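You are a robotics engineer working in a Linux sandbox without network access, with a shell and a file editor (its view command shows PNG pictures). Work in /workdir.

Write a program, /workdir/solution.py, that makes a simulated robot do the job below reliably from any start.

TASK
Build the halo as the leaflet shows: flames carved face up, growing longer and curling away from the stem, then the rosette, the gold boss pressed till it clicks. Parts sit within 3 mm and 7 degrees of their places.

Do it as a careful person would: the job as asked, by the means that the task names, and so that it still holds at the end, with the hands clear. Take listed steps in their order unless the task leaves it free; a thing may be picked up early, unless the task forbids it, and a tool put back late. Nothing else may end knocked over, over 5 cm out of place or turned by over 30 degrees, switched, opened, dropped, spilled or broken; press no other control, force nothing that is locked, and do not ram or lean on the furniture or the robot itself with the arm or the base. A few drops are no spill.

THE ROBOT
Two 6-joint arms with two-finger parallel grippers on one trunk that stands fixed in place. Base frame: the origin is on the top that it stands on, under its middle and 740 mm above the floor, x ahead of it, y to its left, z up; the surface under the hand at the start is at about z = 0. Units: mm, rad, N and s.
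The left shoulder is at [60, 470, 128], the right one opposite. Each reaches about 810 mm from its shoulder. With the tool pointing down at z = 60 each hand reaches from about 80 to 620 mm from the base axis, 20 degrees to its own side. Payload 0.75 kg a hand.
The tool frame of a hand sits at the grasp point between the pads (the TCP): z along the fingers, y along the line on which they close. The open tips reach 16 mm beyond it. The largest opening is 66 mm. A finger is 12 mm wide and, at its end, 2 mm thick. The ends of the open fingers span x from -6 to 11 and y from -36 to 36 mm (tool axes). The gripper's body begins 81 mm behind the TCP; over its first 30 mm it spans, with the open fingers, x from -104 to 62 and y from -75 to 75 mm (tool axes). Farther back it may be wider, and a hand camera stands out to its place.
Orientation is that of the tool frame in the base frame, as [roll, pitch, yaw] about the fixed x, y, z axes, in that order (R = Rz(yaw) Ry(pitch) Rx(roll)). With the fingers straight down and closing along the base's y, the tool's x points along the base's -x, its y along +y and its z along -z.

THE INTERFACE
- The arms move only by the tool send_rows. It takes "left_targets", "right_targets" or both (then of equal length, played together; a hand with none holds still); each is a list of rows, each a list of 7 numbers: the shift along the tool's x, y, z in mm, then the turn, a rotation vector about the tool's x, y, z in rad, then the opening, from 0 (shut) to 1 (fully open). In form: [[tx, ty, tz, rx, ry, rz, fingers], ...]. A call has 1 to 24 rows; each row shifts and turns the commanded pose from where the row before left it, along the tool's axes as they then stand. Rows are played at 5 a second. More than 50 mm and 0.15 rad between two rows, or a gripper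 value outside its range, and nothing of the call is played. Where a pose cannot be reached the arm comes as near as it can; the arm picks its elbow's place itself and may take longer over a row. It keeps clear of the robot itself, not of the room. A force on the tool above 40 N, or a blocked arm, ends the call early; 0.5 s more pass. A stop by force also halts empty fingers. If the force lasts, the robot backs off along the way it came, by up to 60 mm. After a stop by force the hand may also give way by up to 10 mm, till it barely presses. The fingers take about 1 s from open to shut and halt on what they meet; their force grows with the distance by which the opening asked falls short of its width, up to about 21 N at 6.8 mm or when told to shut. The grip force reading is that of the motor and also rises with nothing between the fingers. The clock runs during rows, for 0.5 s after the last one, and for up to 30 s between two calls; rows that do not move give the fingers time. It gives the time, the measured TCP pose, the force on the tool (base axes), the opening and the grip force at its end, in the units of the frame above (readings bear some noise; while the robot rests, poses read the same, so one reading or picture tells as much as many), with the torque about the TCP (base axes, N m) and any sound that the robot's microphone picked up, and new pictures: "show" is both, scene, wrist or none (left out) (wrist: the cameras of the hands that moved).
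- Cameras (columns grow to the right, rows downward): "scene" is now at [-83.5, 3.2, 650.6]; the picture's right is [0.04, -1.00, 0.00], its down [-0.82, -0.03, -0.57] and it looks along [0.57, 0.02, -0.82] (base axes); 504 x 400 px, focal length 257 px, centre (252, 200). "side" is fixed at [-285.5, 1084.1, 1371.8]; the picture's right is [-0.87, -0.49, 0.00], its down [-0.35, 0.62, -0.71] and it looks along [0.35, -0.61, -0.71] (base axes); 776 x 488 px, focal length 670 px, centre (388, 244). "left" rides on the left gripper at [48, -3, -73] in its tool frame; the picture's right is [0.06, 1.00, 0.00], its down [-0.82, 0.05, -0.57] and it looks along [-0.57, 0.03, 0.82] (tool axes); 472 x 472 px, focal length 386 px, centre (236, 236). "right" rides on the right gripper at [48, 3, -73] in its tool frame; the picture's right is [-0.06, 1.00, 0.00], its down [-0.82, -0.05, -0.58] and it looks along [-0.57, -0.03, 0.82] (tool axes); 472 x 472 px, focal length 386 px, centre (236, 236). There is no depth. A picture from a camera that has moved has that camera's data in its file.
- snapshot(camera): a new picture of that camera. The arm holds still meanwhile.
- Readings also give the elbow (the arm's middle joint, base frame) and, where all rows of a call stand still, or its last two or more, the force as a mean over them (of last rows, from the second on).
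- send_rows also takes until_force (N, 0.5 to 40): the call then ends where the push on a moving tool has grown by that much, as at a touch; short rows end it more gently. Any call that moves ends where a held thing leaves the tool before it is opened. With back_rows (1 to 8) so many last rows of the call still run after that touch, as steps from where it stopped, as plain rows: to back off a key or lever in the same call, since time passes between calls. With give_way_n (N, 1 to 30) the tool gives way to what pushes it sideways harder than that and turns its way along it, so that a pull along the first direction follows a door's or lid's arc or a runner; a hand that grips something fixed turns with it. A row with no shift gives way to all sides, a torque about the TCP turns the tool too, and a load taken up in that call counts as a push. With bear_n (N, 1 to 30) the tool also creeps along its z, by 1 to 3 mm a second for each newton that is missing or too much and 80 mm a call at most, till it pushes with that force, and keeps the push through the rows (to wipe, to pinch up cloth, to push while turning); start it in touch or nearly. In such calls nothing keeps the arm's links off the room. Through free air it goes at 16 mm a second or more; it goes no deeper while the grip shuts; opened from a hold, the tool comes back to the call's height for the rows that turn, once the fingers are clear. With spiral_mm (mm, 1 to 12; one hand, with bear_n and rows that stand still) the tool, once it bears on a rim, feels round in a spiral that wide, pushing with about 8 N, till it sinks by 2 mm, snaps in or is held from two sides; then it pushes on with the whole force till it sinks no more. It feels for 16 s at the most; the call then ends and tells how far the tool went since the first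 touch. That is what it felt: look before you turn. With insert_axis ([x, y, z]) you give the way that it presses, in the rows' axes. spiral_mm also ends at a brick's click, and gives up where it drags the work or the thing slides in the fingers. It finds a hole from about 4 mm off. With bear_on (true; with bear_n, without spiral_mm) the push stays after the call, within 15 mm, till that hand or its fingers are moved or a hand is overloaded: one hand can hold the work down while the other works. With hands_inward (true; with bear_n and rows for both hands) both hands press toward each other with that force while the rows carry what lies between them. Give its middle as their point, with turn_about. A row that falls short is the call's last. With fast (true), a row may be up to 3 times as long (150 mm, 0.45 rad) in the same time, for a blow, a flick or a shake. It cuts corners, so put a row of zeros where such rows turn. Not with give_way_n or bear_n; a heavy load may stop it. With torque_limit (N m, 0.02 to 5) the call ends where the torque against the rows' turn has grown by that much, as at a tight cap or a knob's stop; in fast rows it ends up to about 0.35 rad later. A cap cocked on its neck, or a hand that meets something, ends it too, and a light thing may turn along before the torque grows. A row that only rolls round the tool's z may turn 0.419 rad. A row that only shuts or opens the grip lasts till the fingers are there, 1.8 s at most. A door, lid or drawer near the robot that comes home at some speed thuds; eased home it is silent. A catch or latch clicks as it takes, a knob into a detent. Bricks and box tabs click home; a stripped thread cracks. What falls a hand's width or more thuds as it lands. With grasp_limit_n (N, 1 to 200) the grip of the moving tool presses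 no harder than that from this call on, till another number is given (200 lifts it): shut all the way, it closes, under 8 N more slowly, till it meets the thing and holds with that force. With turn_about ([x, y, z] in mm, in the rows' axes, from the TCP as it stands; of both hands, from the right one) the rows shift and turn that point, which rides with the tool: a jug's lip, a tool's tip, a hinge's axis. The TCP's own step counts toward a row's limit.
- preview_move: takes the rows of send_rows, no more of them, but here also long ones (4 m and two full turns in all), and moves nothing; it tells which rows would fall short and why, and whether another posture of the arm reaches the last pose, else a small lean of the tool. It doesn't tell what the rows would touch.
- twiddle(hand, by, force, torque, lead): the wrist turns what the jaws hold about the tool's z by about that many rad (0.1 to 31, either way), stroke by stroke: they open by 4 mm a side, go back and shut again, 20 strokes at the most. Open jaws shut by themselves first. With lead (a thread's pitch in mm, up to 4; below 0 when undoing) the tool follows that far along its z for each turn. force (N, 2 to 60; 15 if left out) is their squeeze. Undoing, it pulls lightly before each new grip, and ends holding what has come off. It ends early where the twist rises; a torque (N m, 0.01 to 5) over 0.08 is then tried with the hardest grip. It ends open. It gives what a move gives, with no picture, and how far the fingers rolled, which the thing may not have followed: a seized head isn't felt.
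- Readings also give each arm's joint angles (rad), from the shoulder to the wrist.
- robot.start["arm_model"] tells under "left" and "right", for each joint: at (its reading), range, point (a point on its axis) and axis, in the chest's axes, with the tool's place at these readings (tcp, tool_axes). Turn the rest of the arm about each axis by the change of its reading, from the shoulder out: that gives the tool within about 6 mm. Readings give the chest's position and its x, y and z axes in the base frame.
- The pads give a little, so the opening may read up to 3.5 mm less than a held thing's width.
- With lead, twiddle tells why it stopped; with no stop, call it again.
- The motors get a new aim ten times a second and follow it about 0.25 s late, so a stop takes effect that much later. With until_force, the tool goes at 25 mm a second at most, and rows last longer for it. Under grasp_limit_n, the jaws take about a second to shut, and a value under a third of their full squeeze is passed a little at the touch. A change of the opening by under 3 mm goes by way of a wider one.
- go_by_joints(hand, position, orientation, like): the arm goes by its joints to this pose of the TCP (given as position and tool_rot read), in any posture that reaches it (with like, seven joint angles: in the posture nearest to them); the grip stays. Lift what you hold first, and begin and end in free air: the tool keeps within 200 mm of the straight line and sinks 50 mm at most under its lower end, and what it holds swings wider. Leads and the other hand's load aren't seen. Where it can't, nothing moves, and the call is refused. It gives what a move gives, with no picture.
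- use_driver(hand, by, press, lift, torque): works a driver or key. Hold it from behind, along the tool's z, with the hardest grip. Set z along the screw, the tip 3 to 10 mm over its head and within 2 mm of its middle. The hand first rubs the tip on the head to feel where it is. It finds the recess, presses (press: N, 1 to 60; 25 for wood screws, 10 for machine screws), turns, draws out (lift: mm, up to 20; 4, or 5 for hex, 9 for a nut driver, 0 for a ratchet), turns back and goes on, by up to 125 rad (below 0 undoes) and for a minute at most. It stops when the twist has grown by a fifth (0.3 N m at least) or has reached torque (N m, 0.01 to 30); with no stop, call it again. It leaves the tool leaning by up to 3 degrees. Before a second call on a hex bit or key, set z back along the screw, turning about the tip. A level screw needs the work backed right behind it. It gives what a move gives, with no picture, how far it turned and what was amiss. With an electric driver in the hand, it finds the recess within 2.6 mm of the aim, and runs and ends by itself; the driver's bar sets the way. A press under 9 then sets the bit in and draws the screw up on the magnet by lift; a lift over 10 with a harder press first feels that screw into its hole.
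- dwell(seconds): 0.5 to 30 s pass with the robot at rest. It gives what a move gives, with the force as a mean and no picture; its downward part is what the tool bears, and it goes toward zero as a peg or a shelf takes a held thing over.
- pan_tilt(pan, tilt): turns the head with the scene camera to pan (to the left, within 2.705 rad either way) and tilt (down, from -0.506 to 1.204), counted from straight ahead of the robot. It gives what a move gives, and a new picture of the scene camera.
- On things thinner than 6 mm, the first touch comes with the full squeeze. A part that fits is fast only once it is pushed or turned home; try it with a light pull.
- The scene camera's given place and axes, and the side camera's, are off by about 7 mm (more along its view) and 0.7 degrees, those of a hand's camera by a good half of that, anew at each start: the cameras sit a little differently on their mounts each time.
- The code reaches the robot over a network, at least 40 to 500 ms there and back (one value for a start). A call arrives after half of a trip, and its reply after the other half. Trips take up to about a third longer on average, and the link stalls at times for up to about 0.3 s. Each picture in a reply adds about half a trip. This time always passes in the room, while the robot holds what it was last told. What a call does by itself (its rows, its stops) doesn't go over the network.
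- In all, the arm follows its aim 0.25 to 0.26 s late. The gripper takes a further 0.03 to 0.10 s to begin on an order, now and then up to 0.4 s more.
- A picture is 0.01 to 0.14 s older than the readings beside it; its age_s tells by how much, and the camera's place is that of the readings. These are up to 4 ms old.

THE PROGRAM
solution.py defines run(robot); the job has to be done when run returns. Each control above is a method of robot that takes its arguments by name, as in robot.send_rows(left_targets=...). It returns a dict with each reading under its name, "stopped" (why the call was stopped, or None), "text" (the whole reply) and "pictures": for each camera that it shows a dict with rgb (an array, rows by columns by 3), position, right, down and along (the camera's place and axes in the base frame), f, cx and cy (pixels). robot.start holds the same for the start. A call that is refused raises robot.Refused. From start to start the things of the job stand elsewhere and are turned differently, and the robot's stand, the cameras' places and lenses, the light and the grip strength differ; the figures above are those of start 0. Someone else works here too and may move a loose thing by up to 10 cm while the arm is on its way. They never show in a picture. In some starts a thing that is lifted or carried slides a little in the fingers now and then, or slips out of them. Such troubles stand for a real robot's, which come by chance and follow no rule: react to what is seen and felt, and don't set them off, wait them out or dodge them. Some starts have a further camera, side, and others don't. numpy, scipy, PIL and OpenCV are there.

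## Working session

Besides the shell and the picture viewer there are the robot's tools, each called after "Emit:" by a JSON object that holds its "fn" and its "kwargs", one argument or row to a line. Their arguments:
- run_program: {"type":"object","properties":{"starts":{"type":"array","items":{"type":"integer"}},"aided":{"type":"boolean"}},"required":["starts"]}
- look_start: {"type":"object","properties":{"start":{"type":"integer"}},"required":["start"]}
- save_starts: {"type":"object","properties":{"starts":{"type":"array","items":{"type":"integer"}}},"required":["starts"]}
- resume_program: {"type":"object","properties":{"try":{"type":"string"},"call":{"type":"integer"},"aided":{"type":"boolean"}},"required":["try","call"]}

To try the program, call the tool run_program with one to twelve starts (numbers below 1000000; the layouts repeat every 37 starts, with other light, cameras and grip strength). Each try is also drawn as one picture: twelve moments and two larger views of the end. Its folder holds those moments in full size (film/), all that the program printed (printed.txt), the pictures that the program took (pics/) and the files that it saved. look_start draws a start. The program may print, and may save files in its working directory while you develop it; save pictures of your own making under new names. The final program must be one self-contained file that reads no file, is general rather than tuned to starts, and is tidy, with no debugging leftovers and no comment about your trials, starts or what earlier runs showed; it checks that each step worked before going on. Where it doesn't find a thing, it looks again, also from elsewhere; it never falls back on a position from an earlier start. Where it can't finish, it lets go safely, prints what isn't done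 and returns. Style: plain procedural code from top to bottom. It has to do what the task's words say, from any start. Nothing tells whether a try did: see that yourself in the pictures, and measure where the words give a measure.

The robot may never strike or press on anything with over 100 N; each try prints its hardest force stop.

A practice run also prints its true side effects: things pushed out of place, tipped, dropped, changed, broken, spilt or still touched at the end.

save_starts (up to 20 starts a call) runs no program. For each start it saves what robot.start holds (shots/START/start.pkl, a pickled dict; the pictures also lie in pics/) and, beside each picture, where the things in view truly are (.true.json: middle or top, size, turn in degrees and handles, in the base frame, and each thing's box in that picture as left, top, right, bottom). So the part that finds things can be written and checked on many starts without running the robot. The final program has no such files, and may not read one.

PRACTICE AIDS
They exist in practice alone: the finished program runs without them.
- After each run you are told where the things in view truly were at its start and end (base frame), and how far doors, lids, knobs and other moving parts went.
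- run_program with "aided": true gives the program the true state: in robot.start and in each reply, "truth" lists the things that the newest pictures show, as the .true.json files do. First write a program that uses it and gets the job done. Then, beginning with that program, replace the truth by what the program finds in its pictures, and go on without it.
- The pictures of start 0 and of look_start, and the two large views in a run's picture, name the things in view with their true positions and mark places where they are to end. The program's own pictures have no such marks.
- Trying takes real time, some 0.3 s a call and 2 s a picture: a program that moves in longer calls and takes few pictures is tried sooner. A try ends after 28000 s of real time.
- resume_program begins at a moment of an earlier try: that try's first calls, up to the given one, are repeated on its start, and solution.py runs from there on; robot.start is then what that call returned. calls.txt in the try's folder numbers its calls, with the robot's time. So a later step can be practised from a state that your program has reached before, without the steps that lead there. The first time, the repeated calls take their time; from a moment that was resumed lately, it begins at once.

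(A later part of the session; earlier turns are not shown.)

```bash
cd /workdir; cat p/c_see.py
```

```text
# ---------------------------------------------------------------- pictures

def tones(colours):
    """How red and how yellow colours are, whatever their brightness."""
    red, green, blue = np.moveaxis(colours, -1, 0)
    return (red - green) / (red + green + 12), (green - blue) / (green + blue + 12)


def warmth(view, colours):
    """How far colours are from the table's towards those of the part sought; any part's, if none is."""
    red, yellow = [tone - table for tone, table in zip(tones(colours), view['table'])]
    if view['sought'] == ROSETTE:
        return 1.25 * yellow - np.maximum(red - 0.27, 0)
    if view['sought'] == BOSS:
        return yellow - 0.6 * np.maximum(red, 0)
    return np.maximum(red, yellow) - view['stain']


def tuned(view, name, stain=0):
    """The same view, with the colours of this part standing out, even from ground that is stained so much."""
    view = dict(view, sought=name, stain=stain)
    return dict(view, warmth=warmth(view, view['smooth']))


def view_of(picture, pose):
    image = picture['rgb'].astype(np.float32)
    smooth = cv2.GaussianBlur(image, (0, 0), 0.9)
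    red, yellow = tones(smooth)
    greenest = red < min(np.percentile(red, 20), np.percentile(red, 2) + 0.04)
    view = dict(image=image, smooth=smooth, pose=pose, lens=(picture['f'], picture['cx'] - 0.5, picture['cy'] - 0.5),
                table=(np.median(red[greenest]), np.median(yellow[greenest])), hidden=np.zeros(red.shape, np.uint8))
    return tuned(view, None)


def hand_view(hand):
    """The picture that the hand's camera has of this moment, with what the fingers hide."""
    if hand not in ROOM['reply'].get('pictures', {}):
        send(hand, [], look=True)
    view = view_of(ROOM['reply']['pictures'][hand], tool(hand) @ mount(hand))
    inner = opening(hand) / 2
    fingers = [[np.array([[8.5 + 0.19 * s, side * inner, 16 - s], [8.5 + 0.19 * s, side * outer, 16 - s],
                          [-1.5 - 0.37 * s, side * outer, 16 - s], [-1.5 - 0.37 * s, side * inner, 16 - s]])
                for s, outer in ((0, inner + 2), (70, inner + 41))] for side in (1, -1)]
    view.update(hand=hand, q=ARM[hand]['q'], hidden=cover(view, dict(solids=fingers), tool(hand), 15))
    return view


def project(lens, points):
    return points[..., :2] / np.maximum(points[..., 2:], 5) * lens[0] + lens[1:]


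def pixel_of(view, points):
    return project(view['lens'], apply(inv(view['pose']), points))


def on_table(view, pixel, height=7):
    ray = view['pose'][:3, :3] @ np.r_[(np.asarray(pixel) - view['lens'][1:]) / view['lens'][0], 1]
    return view['pose'][:3, 3] + ray * (height - view['pose'][2, 3]) / min(ray[2], -0.01)


def paint(shape, lens, model, seen):
    """The silhouette of a model whose pose in the camera's frame is seen."""
    mask = np.zeros(shape, np.uint8)
    for solid in model['solids']:
        low, top = [np.round(project(lens, apply(seen, ring)).clip(-9000, 9000) * 16).astype(np.int32)
                    for ring in solid]
        cv2.fillPoly(mask, [low], 1, shift=4)
        cv2.fillPoly(mask, [top], 1, shift=4)
        for side in np.stack([low, np.roll(low, -1, 0), np.roll(top, -1, 0), top], 1):
            cv2.fillConvexPoly(mask, side, 1, shift=4)
    return mask


def cover(view, model, pose, grown=11):
    """The pixels that a model at a pose takes up, with a margin."""
    mask = paint(view['warmth'].shape, view['lens'], model, inv(view['pose']) @ pose)
    return cv2.dilate(mask, np.ones((grown, grown)))


def sample(mask, pixels, outside):
    columns, rows = np.round(pixels).astype(int).T
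    inside = (columns >= 0) & (rows >= 0) & (columns < mask.shape[1]) & (rows < mask.shape[0])
    return np.where(inside, mask[rows.clip(0, mask.shape[0] - 1), columns.clip(0, mask.shape[1] - 1)], outside)


def contour(view, model, seen, hidden):
    """The model's points that lie on its visible outline, with their pixels and outward normals."""
    f, cx, cy = view['lens']
    points = apply(seen, model['points'])
    pixels = project(view['lens'], points)
    along = project(view['lens'], points + 0.1 * model['ways'] @ seen[:3, :3].T) - pixels
    length = norm(along, axis=1)
    normals = np.c_[along[:, 1], -along[:, 0]] / (length[:, None] + 1e-12)
    mask = paint(np.multiply(hidden.shape, 2), (2 * f, 2 * cx + 0.5, 2 * cy + 0.5), model, seen)
    ahead, behind = [sample(mask, 2 * (pixels + side * normals) + 0.5, 1) for side in (1, -1)]
    normals[ahead > behind] *= -1
    keep = ((ahead != behind) & (sample(mask, 2 * (pixels + 3 * normals) + 0.5, 1) == 0)
            & (sample(mask, 2 * (pixels - 2.5 * normals) + 0.5, 0) == 1) & (length * points[:, 2] > 0.03 * f)
            & (points[:, 2] > 5) & (sample(hidden, pixels, 1) == 0)
            & (pixels > 4).all(1) & (pixels < np.array(hidden.shape[::-1]) - 5).all(1))
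    return model['points'][keep], pixels[keep], normals[keep]


def find_edges(view, pixels, normals, reach):
    """For each pixel, how far along its normal the part gives way to the table, and how sure that is."""
    steps = np.arange(-reach - 3, reach + 3.01, 0.5)
    lines = pixels[:, None] + steps[None, :, None] * normals[:, None]
    across = np.c_[-normals[:, 1], normals[:, 0]][:, None]
    profile = np.mean([cv2.remap(view['image'], (lines + k * across).astype(np.float32), None, cv2.INTER_LINEAR,
                                 borderMode=cv2.BORDER_REPLICATE) for k in (-1, 0, 1)], 0)
    n = len(steps) - 12
    inner, outer = [sum(profile[:, k:k + n] for k in ks) / 3 for ks in ((0, 1, 2), (10, 11, 12))]
    warm_in, warm_out = warmth(view, inner), warmth(view, outer)
    score = (norm(profile[:, 7:n + 7] - profile[:, 5:n + 5], axis=2) * np.exp(-0.8 * (steps[6:n + 6] / reach) ** 2)
             * (warm_in > 0.14) * (warm_in - warm_out > 0.09) * np.interp(warm_out, (0.08, 0.16, 0.25), (1, 0.2, 0)))
    rows, best = np.arange(len(pixels)), score.argmax(1)
    inner, outer = inner[rows, best], outer[rows, best]
    blend = np.einsum('nkc,nc->nk', profile[rows[:, None], best[:, None] + np.arange(13)], outer - inner)
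    rise = np.diff(blend, axis=1).clip(0)[:, 2:10] ** 2
    middle = rise @ (np.arange(8) - 3.5) / 2 / (rise.sum(1) + 1e-9)
    glare = 0.34 * (outer - inner).sum(1) / ((outer + inner).sum(1) + 1e-6) - 0.05
    return steps[best + 6] + middle + glare, (score[rows, best] > 0) * (norm(outer - inner, axis=1) / 30).clip(0, 1)


def fit(view, model, pose, spread, reaches, hidden=0, start=None, about=(0, 0, 0)):
    """Fits a model's outline to the picture. spread tells how far it may be from the pose, about a point of its own.

    Gives its pose, the information on it, and the number and the share of outline points that agree.
    """
    expected, prior = inv(view['pose']) @ pose, np.diag(1 / np.array(spread, float) ** 2)
    there, back = frame(about), inv(frame(about))
    seen = expected if start is None else inv(view['pose']) @ start
    for reach in reaches:
        points, pixels, normals = contour(view, model, seen, view['hidden'] | hidden)
        if len(points) < 12:
            return dict(pose=pose, count=0, share=0)
        offsets, sure = find_edges(view, pixels, normals, reach)
        edges = pixels + offsets[:, None] * normals
        for k in range(4):
            p = apply(seen, points)
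            misses = ((edges - project(view['lens'], p)) * normals).sum(1)
            slope = np.c_[normals, -(normals * p[:, :2]).sum(1) / p[:, 2]] * view['lens'][0] / p[:, 2:] @ seen[:3, :3]
            slope = np.c_[slope, np.cross(points - about, slope)]
            weights = 4 * sure / (1 + (misses / (max(reach / 4, 0.4) / (1 + k / 2) + 0.15)) ** 2) ** 2
            information = slope.T @ (slope * weights[:, None])
            pull = slope.T @ (weights * misses) - prior @ twist(back @ inv(expected) @ seen @ there)
            change = np.linalg.solve(information + prior, pull)
            seen = seen @ there @ frame(change[:3], turn(change[3:])) @ back
    agree = (sure > 0) & (abs(misses) < max(1, 0.45 * view['lens'][0] / p[:, 2].mean()))
    dbg_fit(view, edges - misses[:, None] * normals, agree) #dbg
    return dict(pose=view['pose'] @ seen, seen=seen, information=information, count=agree.sum(), share=agree.mean())


def good(found, share=0.65):
    return found['count'] >= 20 and found['share'] >= share


def slide(view, model, pose, reach, angles, scales=(1,), hidden=0):
    """Slides a model's silhouette over the picture, by up to reach pixels, and gives the pose that suits best."""
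    signs = ((view['warmth'] - 0.15) / 0.05).clip(-1, 1).astype(np.float32)
    signs[cv2.dilate(view['hidden'] | hidden, np.ones((9, 9))) > 0] = 0
    signs = cv2.copyMakeBorder(signs, reach, reach, reach, reach, cv2.BORDER_CONSTANT, value=0)
    seen, centre, band, trials = inv(view['pose']) @ pose, model['centre'], np.ones((15, 15)), []
    for angle in angles:
        for scale in scales:
            trial = frame(apply(seen, centre) * (scale - 1)) @ seen @ frame(centre) @ rz(angle) @ frame(-centre)
            mask = paint(view['warmth'].shape, view['lens'], model, trial)
            pattern = (mask - cv2.erode(mask, band)).astype(np.float32) - (cv2.dilate(mask, band) - mask)
            _, score, _, place = cv2.minMaxLoc(cv2.matchTemplate(signs, pattern, cv2.TM_CCORR))
            moved = (np.array(place) - reach) / view['lens'][0] * apply(trial, centre)[2]
            trials.append((score / (abs(pattern).sum() + 1), view['pose'] @ shift(*moved, 0) @ trial))
    return max(trials, key=lambda trial: trial[0])[1]


def blobs(view, threshold, known=0):
    """The patches of wood or gold: mask, place on the table, area in square mm, and whether each is seen whole."""
    mask = cv2.morphologyEx((view['warmth'] > threshold).astype(np.uint8), cv2.MORPH_CLOSE, np.ones((3, 3)))
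    count, labels, stats, centres = cv2.connectedComponentsWithStats((mask > known).astype(np.uint8))
    cut = view['hidden'] > 0
    cut[[0, -1]] = cut[:, [0, -1]] = True
    found = []
    for k in np.flatnonzero(stats[1:, 4] >= 12) + 1:
        place, right, below = [on_table(view, centres[k] + step) for step in ((0, 0), (1, 0), (0, 1))]
        area = stats[k, 4] * norm(np.cross(right - place, below - place))
        if (180 < area < 24000 and 0 < place[0] < np.interp(place[1], *ROOM['foot']) + 10
                and ROOM['right wall'] < place[1] < 520 and off_shoulders(place) > 95):
            patch = labels == k
            found.append(dict(mask=patch, box=stats[k, :4], place=place, area=area, whole=cut[patch].mean() < 0.004))
    return found


def likeness(view, blob, names):
    """For each of these parts, how well its silhouette can overlap a blob, and at what pose; the best first."""
    f, cx, cy = view['lens']
    x, y, width, height = blob['box']
    side = int(1.5 * max(width, height)) + 2
    left, top, zoom = x + (width - side) / 2, y + (height - side) / 2, 96 / side
    target = cv2.warpAffine(blob['mask'].astype(np.float32), np.array([[zoom, 0, -left * zoom], [0, zoom, -top * zoom]]),
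                            (96, 96)) > 0.5
    lens, results = (f * zoom, (cx - left) * zoom, (cy - top) * zoom), []
    for name in names:
        part, trials = PART[name], []
        if 0.75 < blob['area'] / part['area'] < 2.4:
            for angle in np.arange(0, 2 * np.pi / part['turns'] - 0.01, np.pi / 24):
                pose = frame(blob['place']) @ rz(angle) @ frame(-part['centre'])
                mask = paint(target.shape, lens, part, inv(view['pose']) @ pose) > 0
                trials.append(((mask & target).sum() / (mask | target).sum(), name, pose))
            results.append(max(trials, key=lambda trial: trial[0]))
    return sorted(results, key=lambda result: -result[0])


def identify(view, blob):
    """The part that a blob in a hand camera's picture shows, with its pose, or None."""
    results = []
    for overlap, name, pose in likeness(view, blob, PART)[:3]:
        found = fit(view, PART[name], pose, (6, 6, 4, 0.02, 0.02, 0.2), (6, 4, 3, 2, 2))
        mask = cover(view, PART[name], found['pose'], 1) > 0
        overlap = (mask & blob['mask']).sum() / (mask | blob['mask']).sum()
        dbg_note('   like', name, round(overlap, 2), round(found['share'], 2), found['count'], found['pose'][:3, 3]) #dbg
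        if overlap + found['share'] > 1.62 and good(found, 0.7) and abs(found['pose'][2, 3]) < 0.05 * view['pose'][2, 3]:
            results.append((overlap + found['share'], name, found['pose']))
    return max(results, key=lambda result: result[0])[1:] if results else None


def make_out(view, name, known):
    """The pose of a part that touches or leans on the known ones, or None."""
    part, results = PART[name], []
    for blob in blobs(view, 0.17, known):
        if blob['whole'] and 0.35 < blob['area'] / part['area'] < 2.4:
            angles = np.arange(0, 2 * np.pi / part['turns'] - 0.01, np.pi / 24)
            for sector in np.array_split(angles, 4):
                rough = slide(view, part, frame(blob['place'] - part['centre']), 35, sector, hidden=known)
                found = fit(view, part, rough, (8, 8, 8, 0.15, 0.15, 0.15), (10, 8, 5, 3, 2, 2), known)
                mask = cover(view, part, found['pose'], 1) > known
                overlap = (mask & blob['mask']).sum() / (mask | blob['mask']).sum()
                dbg_note('   make out', name, round(overlap, 2), round(found['share'], 2), found['count'], show6(twist(found['pose']))) #dbg
                if overlap > 0.8 and good(found, 0.75) and -8 < found['pose'][2, 3] < 35:
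                    results.append((overlap + found['share'], found['pose']))
    return max(results, key=lambda result: result[0])[1] if results else None


def trace(view, name, around, reach, angles):
    """The pose of a flame that lies on top of other wood, found by the directions of its edges; or None."""
    part, step, half, height = PART[name], 0.7, 84, 29.6
    span = np.arange(-reach - half * step, reach + half * step, step)
    grid = np.stack(np.meshgrid(span, span, [height]), -1)[:, :, 0] + [*around[:2], 0]
    pixels = pixel_of(view, grid).astype(np.float32)
    image = cv2.remap(view['smooth'], pixels, None, cv2.INTER_LINEAR, borderMode=cv2.BORDER_REPLICATE)
    shown = cv2.remap(1 - view['hidden'], pixels, None, cv2.INTER_NEAREST).astype(np.float32)
    down, right = np.gradient(np.log(image + 20), axis=(0, 1))
    edges = ((right + 1j * down) ** 2).sum(2)
    edges = cv2.GaussianBlur(np.dstack([edges.real, edges.imag]) / (abs(edges) + 0.0016)[..., None], (0, 0), 1)
    layers = (np.dstack([edges, warmth(view, image) < 0.12]) * shown[..., None]).astype(np.float32)
    top, centres = (part['points'][:, 2] > 13) & (abs(part['ways'][:, 2]) < 0.7), grid[half:-half, half:-half]
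    known = [(heading(pose), on_table(view, pixel_of(view, apply(pose, [*PART[other]['centre'][:2], 14])), height))
             for other, pose in ROOM['at'].items() if other in FLAMES and other != name]
    trials = []
    for angle in angles:
        pose = rz(angle) @ frame(-part['centre'])
        outline, corners = [np.round(apply(pose, points)[:, :2] / step).astype(np.int32) + half
                            for points in (part['points'][top], part['solids'][0][1])]
        inside = cv2.fillPoly(np.zeros((2 * half + 1,) * 2, np.float32), [corners], 1)
        pattern = np.dstack([0 * inside, 0 * inside, -1.5 * inside / inside.sum()])
        ways = (part['ways'][top] @ [1, 1j, 0] * np.exp(1j * angle)) ** 2
        pattern[outline[:, 1], outline[:, 0], :2] = -np.c_[ways.real, ways.imag] / top.sum()
        score = cv2.matchTemplate(layers, pattern, cv2.TM_CCORR)
        for bearing, centre in known:
            if np.cos(angle - bearing) > 0.7:
                score[norm(centres - centre, axis=2) < 16] = 0
        _, best, _, (column, row) = cv2.minMaxLoc(score)
        trials.append((best, shift(*centres[row, column, :2], 23) @ pose))
    best, pose = max(trials, key=lambda trial: trial[0])
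    dbg_note('   trace', name, round(best, 2), show6(twist(pose)), apply(pose, part['centre']), dbg_tell(name)) #dbg
    return pose if best > 0.42 else None


def map_table(view):
    """Finds where the table ends in the head camera's picture: at the walls and at the feet of the leaflets."""
    xs, ys = np.arange(0, 800, 3.), np.arange(-720, 600, 3.)
    grid = np.stack(np.meshgrid(xs, ys, [0.], indexing='ij'), -1)[:, :, 0]
    pixels = pixel_of(view, grid).astype(np.float32)
    red, yellow = tones(cv2.remap(view['smooth'], pixels, None, cv2.INTER_LINEAR))
    green = (yellow - red > 0.5 * (view['table'][1] - view['table'][0])).astype(np.uint8)
    _, labels, stats, _ = cv2.connectedComponentsWithStats(cv2.morphologyEx(green, cv2.MORPH_OPEN, np.ones((5, 5))))
    table = labels == 1 + stats[1:, 4].argmax()
    far = cv2.morphologyEx((table * xs[:, None]).max(0)[None], cv2.MORPH_CLOSE, np.ones((1, 39)))[0]
    ROOM['right wall'] = np.percentile(ys[table[(xs > 200) & (xs < 640)].argmax(1)], 20)
    ROOM['back wall'] = np.percentile(far, 90)
    facing = ((abs(np.roll(far, 4) - np.roll(far, -4)) < 14) & (far > 380)).astype(np.uint8)
    facing = cv2.morphologyEx(facing[None], cv2.MORPH_OPEN, np.ones((1, 21)))[0]
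    foot = cv2.erode(np.where(facing, far, ROOM['back wall'])[None], np.ones((1, 13)))[0]
    ROOM['foot'] = (ys, foot)
```

```bash
cd /workdir; cat p/d_find.py p/e_plan.py
```

```text
# ---------------------------------------------------------------- finding the parts

STAIN = 0.12    # the warmth that a stain adds to the table
CALIBRATION_SPREAD = np.r_[0.03, 0.02, 0.02, 0.06, 0.03, 0.03, 3, 3, 4, 0.007, 0.007, 0.007]
DISC_VIEWS = ((260, 0, 0.3), (200, 1, -0.15), (200, 2.4, 0.3), (180, -0.7, 0.2), (200, -2.4, 0))


def middle(name):
    return apply(ROOM['at'][name], PART[name]['centre'])


def loose():
    """The parts that are known to lie loose on the table."""
    return [name for name in ROOM['at'] if name != DISC and name not in ROOM['fitted']]


def nearest_hands(point):
    return sorted(SIDE, key=lambda hand: norm((SHOULDER[hand] - point)[:2]))


def look_at(hand, point, distance, yaw=0., tilt=0.3):
    """A picture of a point by the hand's camera, from as near to this viewpoint as the arm gets; or None."""
    sighted = ARM[hand]['mount'][:3, 3] + distance * np.array([-0.47, 0, 0.88])
    for share in (1, 0.75, 0.5, 0):
        for lean in (0, 0.2, -0.2, 0.4, -0.4, 0.6):
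            axes = rz(azimuth(hand, point)) @ ry(-lean) @ rz(yaw * share) @ DOWN @ ry(tilt)
            pose = frame(point) @ axes @ frame(-sighted)
            if (pose @ TIP)[2, 3] > TRAVEL_HEIGHT and reaches(hand, pose, 4):
                if ARM[hand]['hold'] is None:
                    ARM[hand]['grip'] = FULL_OPENING
                travel(hand, pose, look=True, still=3)
                return hand_view(hand)
    return None


def head_view():
    for hand in SIDE:
        if not ARM[hand]['parked']:
            park(hand)
    reply = ROOM['robot'].pan_tilt(pan=0., tilt=1.1)
    picture = reply['pictures']['scene']
    dbg_truth(reply) #dbg
    dbg_other('head') #dbg
    view = view_of(picture, ROOM['head error'] @ camera_pose(picture))
    map_table(view)
    return view


def calibrate():
    """Finds the joint offsets and camera mounts of both arms that explain all their sightings of the disc."""
    first = {'left': 0, 'right': 12}

    def misfit(x):
        terms = [x[:24] / np.tile(CALIBRATION_SPREAD, 2)]
        for hand, q, seen, weight, spot in ROOM['sightings']:
            c, disc = x[first[hand]:][:12], flat(*x[24 + 3 * spot:][:3])
            error = weight @ twist(inv(forward(hand, q + c[:6]) @ mount(hand, c) @ seen) @ disc)
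            terms.append(error / (1 + error @ error / 16) ** 0.25)
        return np.concatenate(terms)

    start = np.concatenate([ARM['left']['calibration'], ARM['right']['calibration'], *ROOM['spots']])
    scale = np.r_[CALIBRATION_SPREAD, CALIBRATION_SPREAD, [3, 3, 0.03] * len(ROOM['spots'])]
    x = least_squares(misfit, start, x_scale=scale, max_nfev=12).x
    for hand in SIDE:
        ARM[hand]['calibration'] = x[first[hand]:][:12]
    ROOM['spots'] = list(x[24:].reshape(-1, 3))
    ROOM['at'][DISC] = flat(*ROOM['spots'][-1])
    dbg_note('   cal', misfit(x)[24:].std().round(2), x[:24] / np.tile([.01745] * 6 + [1] * 3 + [.01745] * 3, 2), x[-3:] * [1, 1, 57.3]) #dbg


def calibrate_head(view, patches):
    """Corrects the head camera's pose, so that the patches it sees fall on the parts that the hands have measured."""
    pairs = [(blob['place'], middle(name)) for blob in patches for name in loose()
             if norm(blob['place'] - middle(name)) < 30 and 0.75 < blob['area'] / PART[name]['area'] < 2.4]
    if len(pairs) < 6:
        return
    seen, measured = np.moveaxis(pairs, 1, 0)
    pixels, spread = pixel_of(view, seen), np.repeat([8, 0.012], 3)

    def misfit(x):
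        pose = view['pose'] @ frame(x[:3], turn(x[3:]))
        return np.r_[x / spread, (project(view['lens'], apply(inv(pose), measured)) - pixels).ravel()]

    x = least_squares(misfit, np.zeros(6), x_scale=spread, loss='soft_l1').x
    ROOM['head error'] = view['pose'] @ frame(x[:3], turn(x[3:])) @ inv(view['pose']) @ ROOM['head error']
    dbg_note('   head cal', len(pairs), show6(x), misfit(np.zeros(6))[6:].std().round(2), misfit(x)[6:].std().round(2), 'wall', ROOM['right wall'], ROOM['back wall'], [int(np.interp(y, *ROOM['foot'])) for y in range(-300, 400, 50)]) #dbg


def measure_halo(hand, viewpoint=DISC_VIEWS[0], reach=60):
    """Looks at the halo, as far as it is built, from a viewpoint. Gives the fit with the arm's angles, or None."""
    view = look_at(hand, middle(DISC), *viewpoint)
    if view is None:
        return None
    model = halo_model([name for name in ROOM['fitted'] if name in FLAMES])
    rough = slide(view, model, ROOM['at'][DISC], reach, np.arange(-0.2, 0.21, 0.05), (0.93, 1, 1.07))
    found = fit(view, model, rough, (30, 30, 30, 0.1, 0.1, 0.1), (14, 10, 6, 4, 3, 2, 2))
    dbg_note('   disc', found['count'], round(found['share'], 2), show6(twist(inv(ROOM['at'][DISC]) @ found['pose']))) #dbg
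    return dict(found, q=view['q']) if good(found) and found['count'] >= 120 else None


def study_disc(viewpoints):
    """Looks at the bare disc from these viewpoints with both hands, and calibrates the arms on it.

    Gives the number of sightings. They count only if the head camera sees the disc in one place before and after.
    """
    disc, sure, spot = ROOM['at'][DISC], 0, len(ROOM['spots'])
    before, calibrations = spot_halo(head_view(), disc), {hand: ARM[hand]['calibration'] for hand in SIDE}
    ROOM['spots'].append(np.r_[disc[:2, 3], heading(disc)])
    for hand in nearest_hands(disc[:3, 3]):
        for viewpoint in viewpoints:
            earlier = sum(sighting[0] == hand for sighting in ROOM['sightings'])
            found = measure_halo(hand, viewpoint, 60 if earlier else 110)
            if found is None or (sure > 1 and earlier > 2 and norm(gap(found['pose'], ROOM['at'][DISC])[:2]) > 20):
                continue
            covariance = 4 * inv(found['information']) + np.diag(np.repeat([0.25, 0.0015], 3) ** 2)
            weight = np.linalg.cholesky(inv(covariance)).T
            ROOM['sightings'].append((hand, found['q'], found['seen'], weight, spot))
            calibrate()
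            sure += 1
    drift = gap(spot_halo(head_view(), disc), before)
    say('drift', show6(drift)) #dbg
    if norm(drift[:3]) < 7 and abs(drift[5]) < 0.08:
        return sure
    ROOM['at'][DISC], ROOM['spots'] = disc, ROOM['spots'][:spot]
    ROOM['sightings'] = [sighting for sighting in ROOM['sightings'] if sighting[-1] < spot]
    for hand in SIDE:
        ARM[hand]['calibration'] = calibrations[hand]
    return 0


def move_halo(disc):
    ROOM['at'].update({name: place_of(name, disc) for name in [DISC] + ROOM['fitted']})


def pinpoint_halo():
    """Measures the halo's pose with a hand's camera, from near where it is thought to be."""
    for viewpoint in DISC_VIEWS[:2]:
        for hand in nearest_hands(middle(DISC)):
            found = measure_halo(hand, viewpoint)
            if found is not None:
                move_halo(level(found['pose']))
                return True
    return False


def spot_halo(view, disc):
    """The halo's rough pose in the head camera's picture, or None. disc is where it was last, if that is known."""
    if disc is None:
        matches = [match for threshold in (0.17, 0.13, 0.22) for blob in blobs(view, threshold)
                   for match in likeness(view, blob, [DISC]) if match[0] > 0.65]
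        return max(matches, key=lambda match: match[0])[2] if matches else None
    model, near = halo_model(ROOM['fitted']), (10, (-0.1, -0.05, 0, 0.05, 0.1))
    for searches in ([near], [(55, np.arange(-3.1, 3.1, 0.1)), near]):
        rough = disc
        for reach, angles in searches:
            rough = slide(view, model, rough, reach, angles)
            place = on_table(view, pixel_of(view, rough[:3, 3]), 0)
            rough = flat(place[0], place[1], heading(rough))
        if norm(gap(rough, disc)[:3]) < 12:
            break
    return rough


def find_disc():
    """Finds the bare disc with the head camera, and calibrates the arms and the head camera on it."""
    for _ in range(4):
        rough = spot_halo(head_view(), None)
        if rough is not None:
            ROOM['at'][DISC] = rough
            if study_disc(DISC_VIEWS) >= len(DISC_VIEWS):
                ROOM['head error'] = frame(gap(ROOM['at'][DISC], rough)[:3]) @ ROOM['head error']
                return True
    return False


def forget(name):
    """Notes that a part no longer lies where it did."""
    ROOM['last'][name] = ROOM['at'].pop(name)


def resting(pose):
    """A measured pose put flat on the table, unless the part clearly leans on something."""
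    return level(pose) if slant(pose) < 0.1 and pose[2, 3] < 9 else pose


def explained(place):
    """Whether a patch seen at this place is a known part."""
    return any(norm((middle(name) - place)[:2]) < (45 if name == DISC else 17) for name in ROOM['at'])


def others_in(view, name):
    """The pixels taken up by all known parts but this one."""
    mask = np.zeros_like(view['hidden'])
    for other, pose in ROOM['at'].items():
        if other != name and norm((middle(other) - view['pose'][:3, 3])[:2]) < 280:
            mask |= cover(view, PART[other], pose, 13)
    return mask


def background(view, name):
    """The view tuned to a part, and the pixels against which its outline cannot be told."""
    return tuned(view, name), 0 if name in (ROSETTE, BOSS) else others_in(view, name)


def seating(view, name):
    """How much too high a part stands in its place; None if the view does not show it there."""
    (view, hidden), place = background(view, name), place_of(name, ROOM['at'][DISC])
    spread = (2, 2, 4, 0.06, 0.08, 0.06) if name in FLAMES else (1, 1, 4, 0.03, 0.03, 0.1)
    found = max((fit(view, PART[name], place, spread, (16, 12, 8, 5, 3, 2, 2), hidden, lifted(place, height))
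                 for height in (0, 7)), key=lambda result: result['count'])
    error = twist(inv(place) @ found['pose'])
    say('seated', name, found['count'], round(found['share'], 2), show6(error)) #dbg
    square = norm(error[3:5]) < 0.15 and (abs(error[5]) < 0.1 or name == BOSS)
    return error[2] if good(found) and norm(error[:2]) < 4 and square else None


def inspect(place):
    """Looks down on a place and notes every loose part that is in full view, and any that was lost there."""
    views = (look_at(hand, place, 260) for hand in nearest_hands(place))
    view, told = next((view for view in views if view is not None), None), [DISC, *ROOM['fitted']]
    if view is None:
        return
    for tuned_view in (view, tuned(view, None, STAIN), tuned(view, ROSETTE), tuned(view, BOSS)):
        for blob in blobs(tuned_view, 0.17):
            if blob['whole'] and not explained(blob['place']) and norm((blob['place'] - place)[:2]) < 220:
                name, pose = identify(tuned_view, blob) or (DISC, None)
                if name not in told:
                    ROOM['at'][name] = level(pose)
                    told.append(name)
                    dbg_note('   found', name, show6(twist(pose)), name in DBG.get('truth',{}) and 'err '+show6(gap(pose,dbg_pose(DBG['truth'][name])))) #dbg
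    for name in [name for name in ROOM['last'] if name not in ROOM['at']]:
        tuned_view, known = background(view, name)
        home = place_of(name, ROOM['at'][DISC])
        height = seating(view, name) if norm(gap(ROOM['last'][name], home)[:2]) < 15 else None
        pose = make_out(tuned_view, name, known) if height is None else lifted(home, max(height, 0))
        if pose is None and name in FLAMES:
            pose = trace(view, name, place, 130, np.arange(0, 2 * np.pi, np.pi / 40))
        if pose is not None:
            ROOM['at'][name] = resting(pose)
            say('made out', name, show6(twist(pose)), apply(pose, PART[name]['centre']), dbg_tell(name)) #dbg


def survey(wanted):
    """Brings the places of the halo and the parts up to date. Sweeps the table if one of those wanted is missing."""
    view = head_view()
    rough = spot_halo(view, ROOM['at'].get(DISC))
    if rough is None:
        return False
    error = gap(rough, ROOM['at'].get(DISC, shift(0, 0, 99)))
    dbg_note('   head sees halo', show6(error)) #dbg
    if norm(error[:3]) > 12 or abs(error[5]) > 0.15:
        say('halo moved', show6(error)) #dbg
        move_halo(rough)
        pinpoint_halo()
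    patches = blobs(view, 0.17, cover(view, halo_model(ROOM['fitted']), rough, 7))
    for blob in sorted(patches, key=lambda blob: blob['place'][1]):
        familiar = any(norm(blob['place'] - stray) < 15 for stray, _ in ROOM['strays'])
        if not explained(blob['place']) and not familiar and blob['area'] < 7000:
            inspect(blob['place'])
    calibrate_head(view, patches)
    ROOM['strays'] = [(blob['place'], np.sqrt(blob['area'] / 3)) for blob in patches if not explained(blob['place'])]
    likely = [pose[:3, 3] for name, pose in ROOM['last'].items() if name not in ROOM['at']] + [middle(DISC)]
    everywhere = ([stray for stray, _ in ROOM['strays']]
                  + [np.array([x, y, 7.]) for y in (-400, -240, -80, 80, 240, 400) for x in (150, 320, 490)])
    for places, names in ((likely, PART), (everywhere, wanted)):
        for place in places:
            if any(name not in ROOM['at'] for name in names):
                say('sweep', place, [(name,dbg_tell(name)) for name in names if name not in ROOM['at']]) #dbg
                inspect(place)
    return all(name in ROOM['at'] for name in wanted)


def sight(hand, name):
    """Measures a loose part from close by, near where it is thought to lie. Gives its pose, or None."""
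    view, part, pose = hand_view(hand), PART[name], ROOM['at'][name]
    if name in FLAMES and pose[2, 3] > 12 and slant(pose) < 0.01:
        return trace(view, name, middle(name), 25, heading(pose) + np.arange(-0.2, 0.21, 0.04))
    hidden = others_in(view, name) if pose[2, 3] < 5 else background(view, name)[1]
    spread = (15, 15, 1.5 + 20 * slant(pose), 0.01 + 0.3 * slant(pose), 0.01 + 0.3 * slant(pose), 0.2)
    for tuned_view in (tuned(view, name), tuned(view, None, STAIN)):
        rough = slide(tuned_view, part, pose, 60, np.arange(-0.15, 0.16, 0.05), hidden=hidden)
        found = fit(tuned_view, part, pose, spread, (10, 8, 5, 3, 2, 2), hidden, rough)
        dbg_note('   sight', name, found['count'], round(found['share'], 2), show6(twist(inv(pose) @ found['pose']))) #dbg
        if good(found):
            return found['pose']
    return None
# ---------------------------------------------------------------- planning

LEANS = [(0, 0)] + [(pitch * i, roll * j) for pitch, roll in ((0.2, 0), (0, 0.14), (0.4, 0), (0.2, 0.14), (0.4, 0.14),
                                                              (0.6, 0), (0.6, 0.14))
                    for i in ((1, -1) if pitch else (1,)) for j in ((1, -1) if roll else (1,))]


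def footprint(name, pose):
    return apply(pose, PART[name]['footprint'])[:, :2]


def distance(points, name):
    return cdist(points, footprint(name, ROOM['at'][name])).min()


def open_width(name):
    return min(PART[name]['width'] + 17, FULL_OPENING)


def grasps(name, lean=(0, 0)):
    """The tool's poses in the part's frame for taking it. A flame's first one has the camera over its tenon."""
    part, (pitch, roll) = PART[name], lean
    count = 2 if name in FLAMES else 8 if name == ROSETTE else 12
    rise = 5 * abs(pitch) + open_width(name) / 2 * abs(roll)
    return [lifted(frame(part['grip']), rise) @ rz((2 * k + (name == ROSETTE)) * np.pi / count) @ DOWN
            @ ry(pitch) @ rx(roll) @ inv(TIP) for k in range(count)]


def can_take(hand, name, pose, grasp, spare=2):
    """Whether the hand gets to a part that lies at this pose, with room for its open fingers."""
    if not reaches(hand, pose @ grasp, spare):
        return False
    half = open_width(name) / 2
    fingers = apply(pose @ grasp, [(x, side * (half + y), z) for side in (1, -1)
                                   for x, y, z in ((-2, 2, 16), (9, 2, 16), (-6, 8, 2), (11, 8, 2))])
    if name != DISC and DISC in ROOM['at'] and cdist(fingers[:, :2], [ROOM['at'][DISC][:2, 3]]).min() < 8 + spare:
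        return False
    return all(distance(fingers[:, :2], other) > 3 + spare for other, place in ROOM['at'].items()
               if other != name and place[2, 3] + 14 > fingers[:, 2].min())


def strain(hand, pose):
    """A measure of how awkward a pose of the tool is for the arm."""
    q = joints_for(hand, pose)
    return max(0, 1.3 - q[2]) + 0.1 * abs(q[5])


def place_of(name, disc, turns=0):
    return disc @ PART[name]['place'] @ rz(2 * np.pi * turns / PART[name]['turns'])


def easiest_turns(hand, name, grasp, disc):
    """Of the ways in which a held part fits, the one that suits the arm best."""
    return min(range(PART[name]['turns']), key=lambda turns: strain(hand, place_of(name, disc, turns) @ grasp))


def plan_fitting(name, pose, disc):
    """The hand and the upright grasp that take a part from this pose straight to its place, or None."""
    plans = []
    for hand in SIDE:
        takes = [grasp for grasp in grasps(name)[:1 if name in FLAMES else None] if can_take(hand, name, pose, grasp)]
        if takes:
            grasp = min(takes, key=lambda grasp: strain(hand, pose @ grasp))
            goal = place_of(name, disc, easiest_turns(hand, name, grasp, disc)) @ grasp
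            if reaches(hand, goal):
                plans.append((strain(hand, pose @ grasp) + 2 * strain(hand, goal), hand, grasp))
    return min(plans, key=lambda plan: plan[0])[1:] if plans else None


def plan_move(name, spots):
    """The hand, the plainest grasp and the first of these spots for moving a part, or None."""
    pose = ROOM['at'][name]
    for lean in LEANS:
        takes = [(hand, grasp) for hand in SIDE for grasp in grasps(name, lean) if can_take(hand, name, pose, grasp)]
        takes.sort(key=lambda take: strain(take[0], pose @ take[1]))
        for spot in spots if takes else ():
            for hand, grasp in takes:
                if can_take(hand, name, spot, grasp, 4):
                    return hand, grasp, spot
    return None


def in_the_way(name, disc):
    """The loose parts that lie where this part, or the disc, has to go."""
    points = footprint(name, place_of(name, disc))
    return [other for other in loose() if other != name and distance(points, other) < 20]


def workable(disc, spare, hands=2):
    """Whether so many hands can reach each empty slot of a disc at this pose, and its flame has room there."""
    empty = [name for name in FLAMES if name not in ROOM['fitted']]
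    return (all(sum(reaches(hand, place_of(name, disc) @ grasps(name)[0], spare) for hand in SIDE) >= hands
                for name in empty)
            and all(clear(apply(place_of(name, disc), PART[name]['footprint']), spare + 4) for name in [DISC] + empty))


def choose_site():
    """The workable pose for the disc at which the fewest parts have to be moved out of the way."""
    sites = [flat(x, 0, angle) for x in (200, 210, 220) for angle in np.arange(0, 2 * np.pi, np.pi / 60)]
    for spare in (6, 4, 2):
        costs = []
        for site in sites:
            if workable(site, spare):
                moved = {other for name in [DISC] + FLAMES for other in in_the_way(name, site)
                         if name == DISC or ORDER.index(other) > ORDER.index(name)}
                costs.append((len(moved) + site[0, 3] / 100, site))
        if costs:
            return min(costs, key=lambda cost: cost[0])[1]
    return None


def room_at(point, name):
    """How far a point of the table is from the nearest thing other than this part."""
    return min([distance([point], other) for other in ROOM['at'] if other != name]
               + [norm(point - stray[:2]) - radius - 13 for stray, radius in ROOM['strays']])


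def free_spots(name, pose, hand):
    """Free poses on the table, clear of the halo's site, from which this hand can take a part to its place."""
    part, site, near = PART[name], ROOM['site'], pose[:2, 3]
    size = norm(part['footprint'] - part['centre'], axis=1).max()
    places = [np.array([x, y]) for x in range(130, 480, 20) for y in range(-390, 391, 20)]
    spots = []
    for p in sorted(places, key=lambda p: norm(p - near) + 2 * abs(norm(p - SHOULDER[hand][:2]) - 360)):
        if (len(spots) < 120 and norm(p - site[:2, 3]) > 165 + size and clear(circle(size + 20, 0) + [*p, 0])
                and room_at(p, name) > size + 22):
            turned = [flat(*p, azimuth(hand, p) + angle) @ shift(*-part['centre'][:2], 0)
                      for angle in (0, 0.7, -0.7, 1.4, -1.4, 2.1, -2.1)]
            spots += [spot for spot in turned if can_take(hand, name, spot, grasps(name)[0], 6)]
    return spots
```

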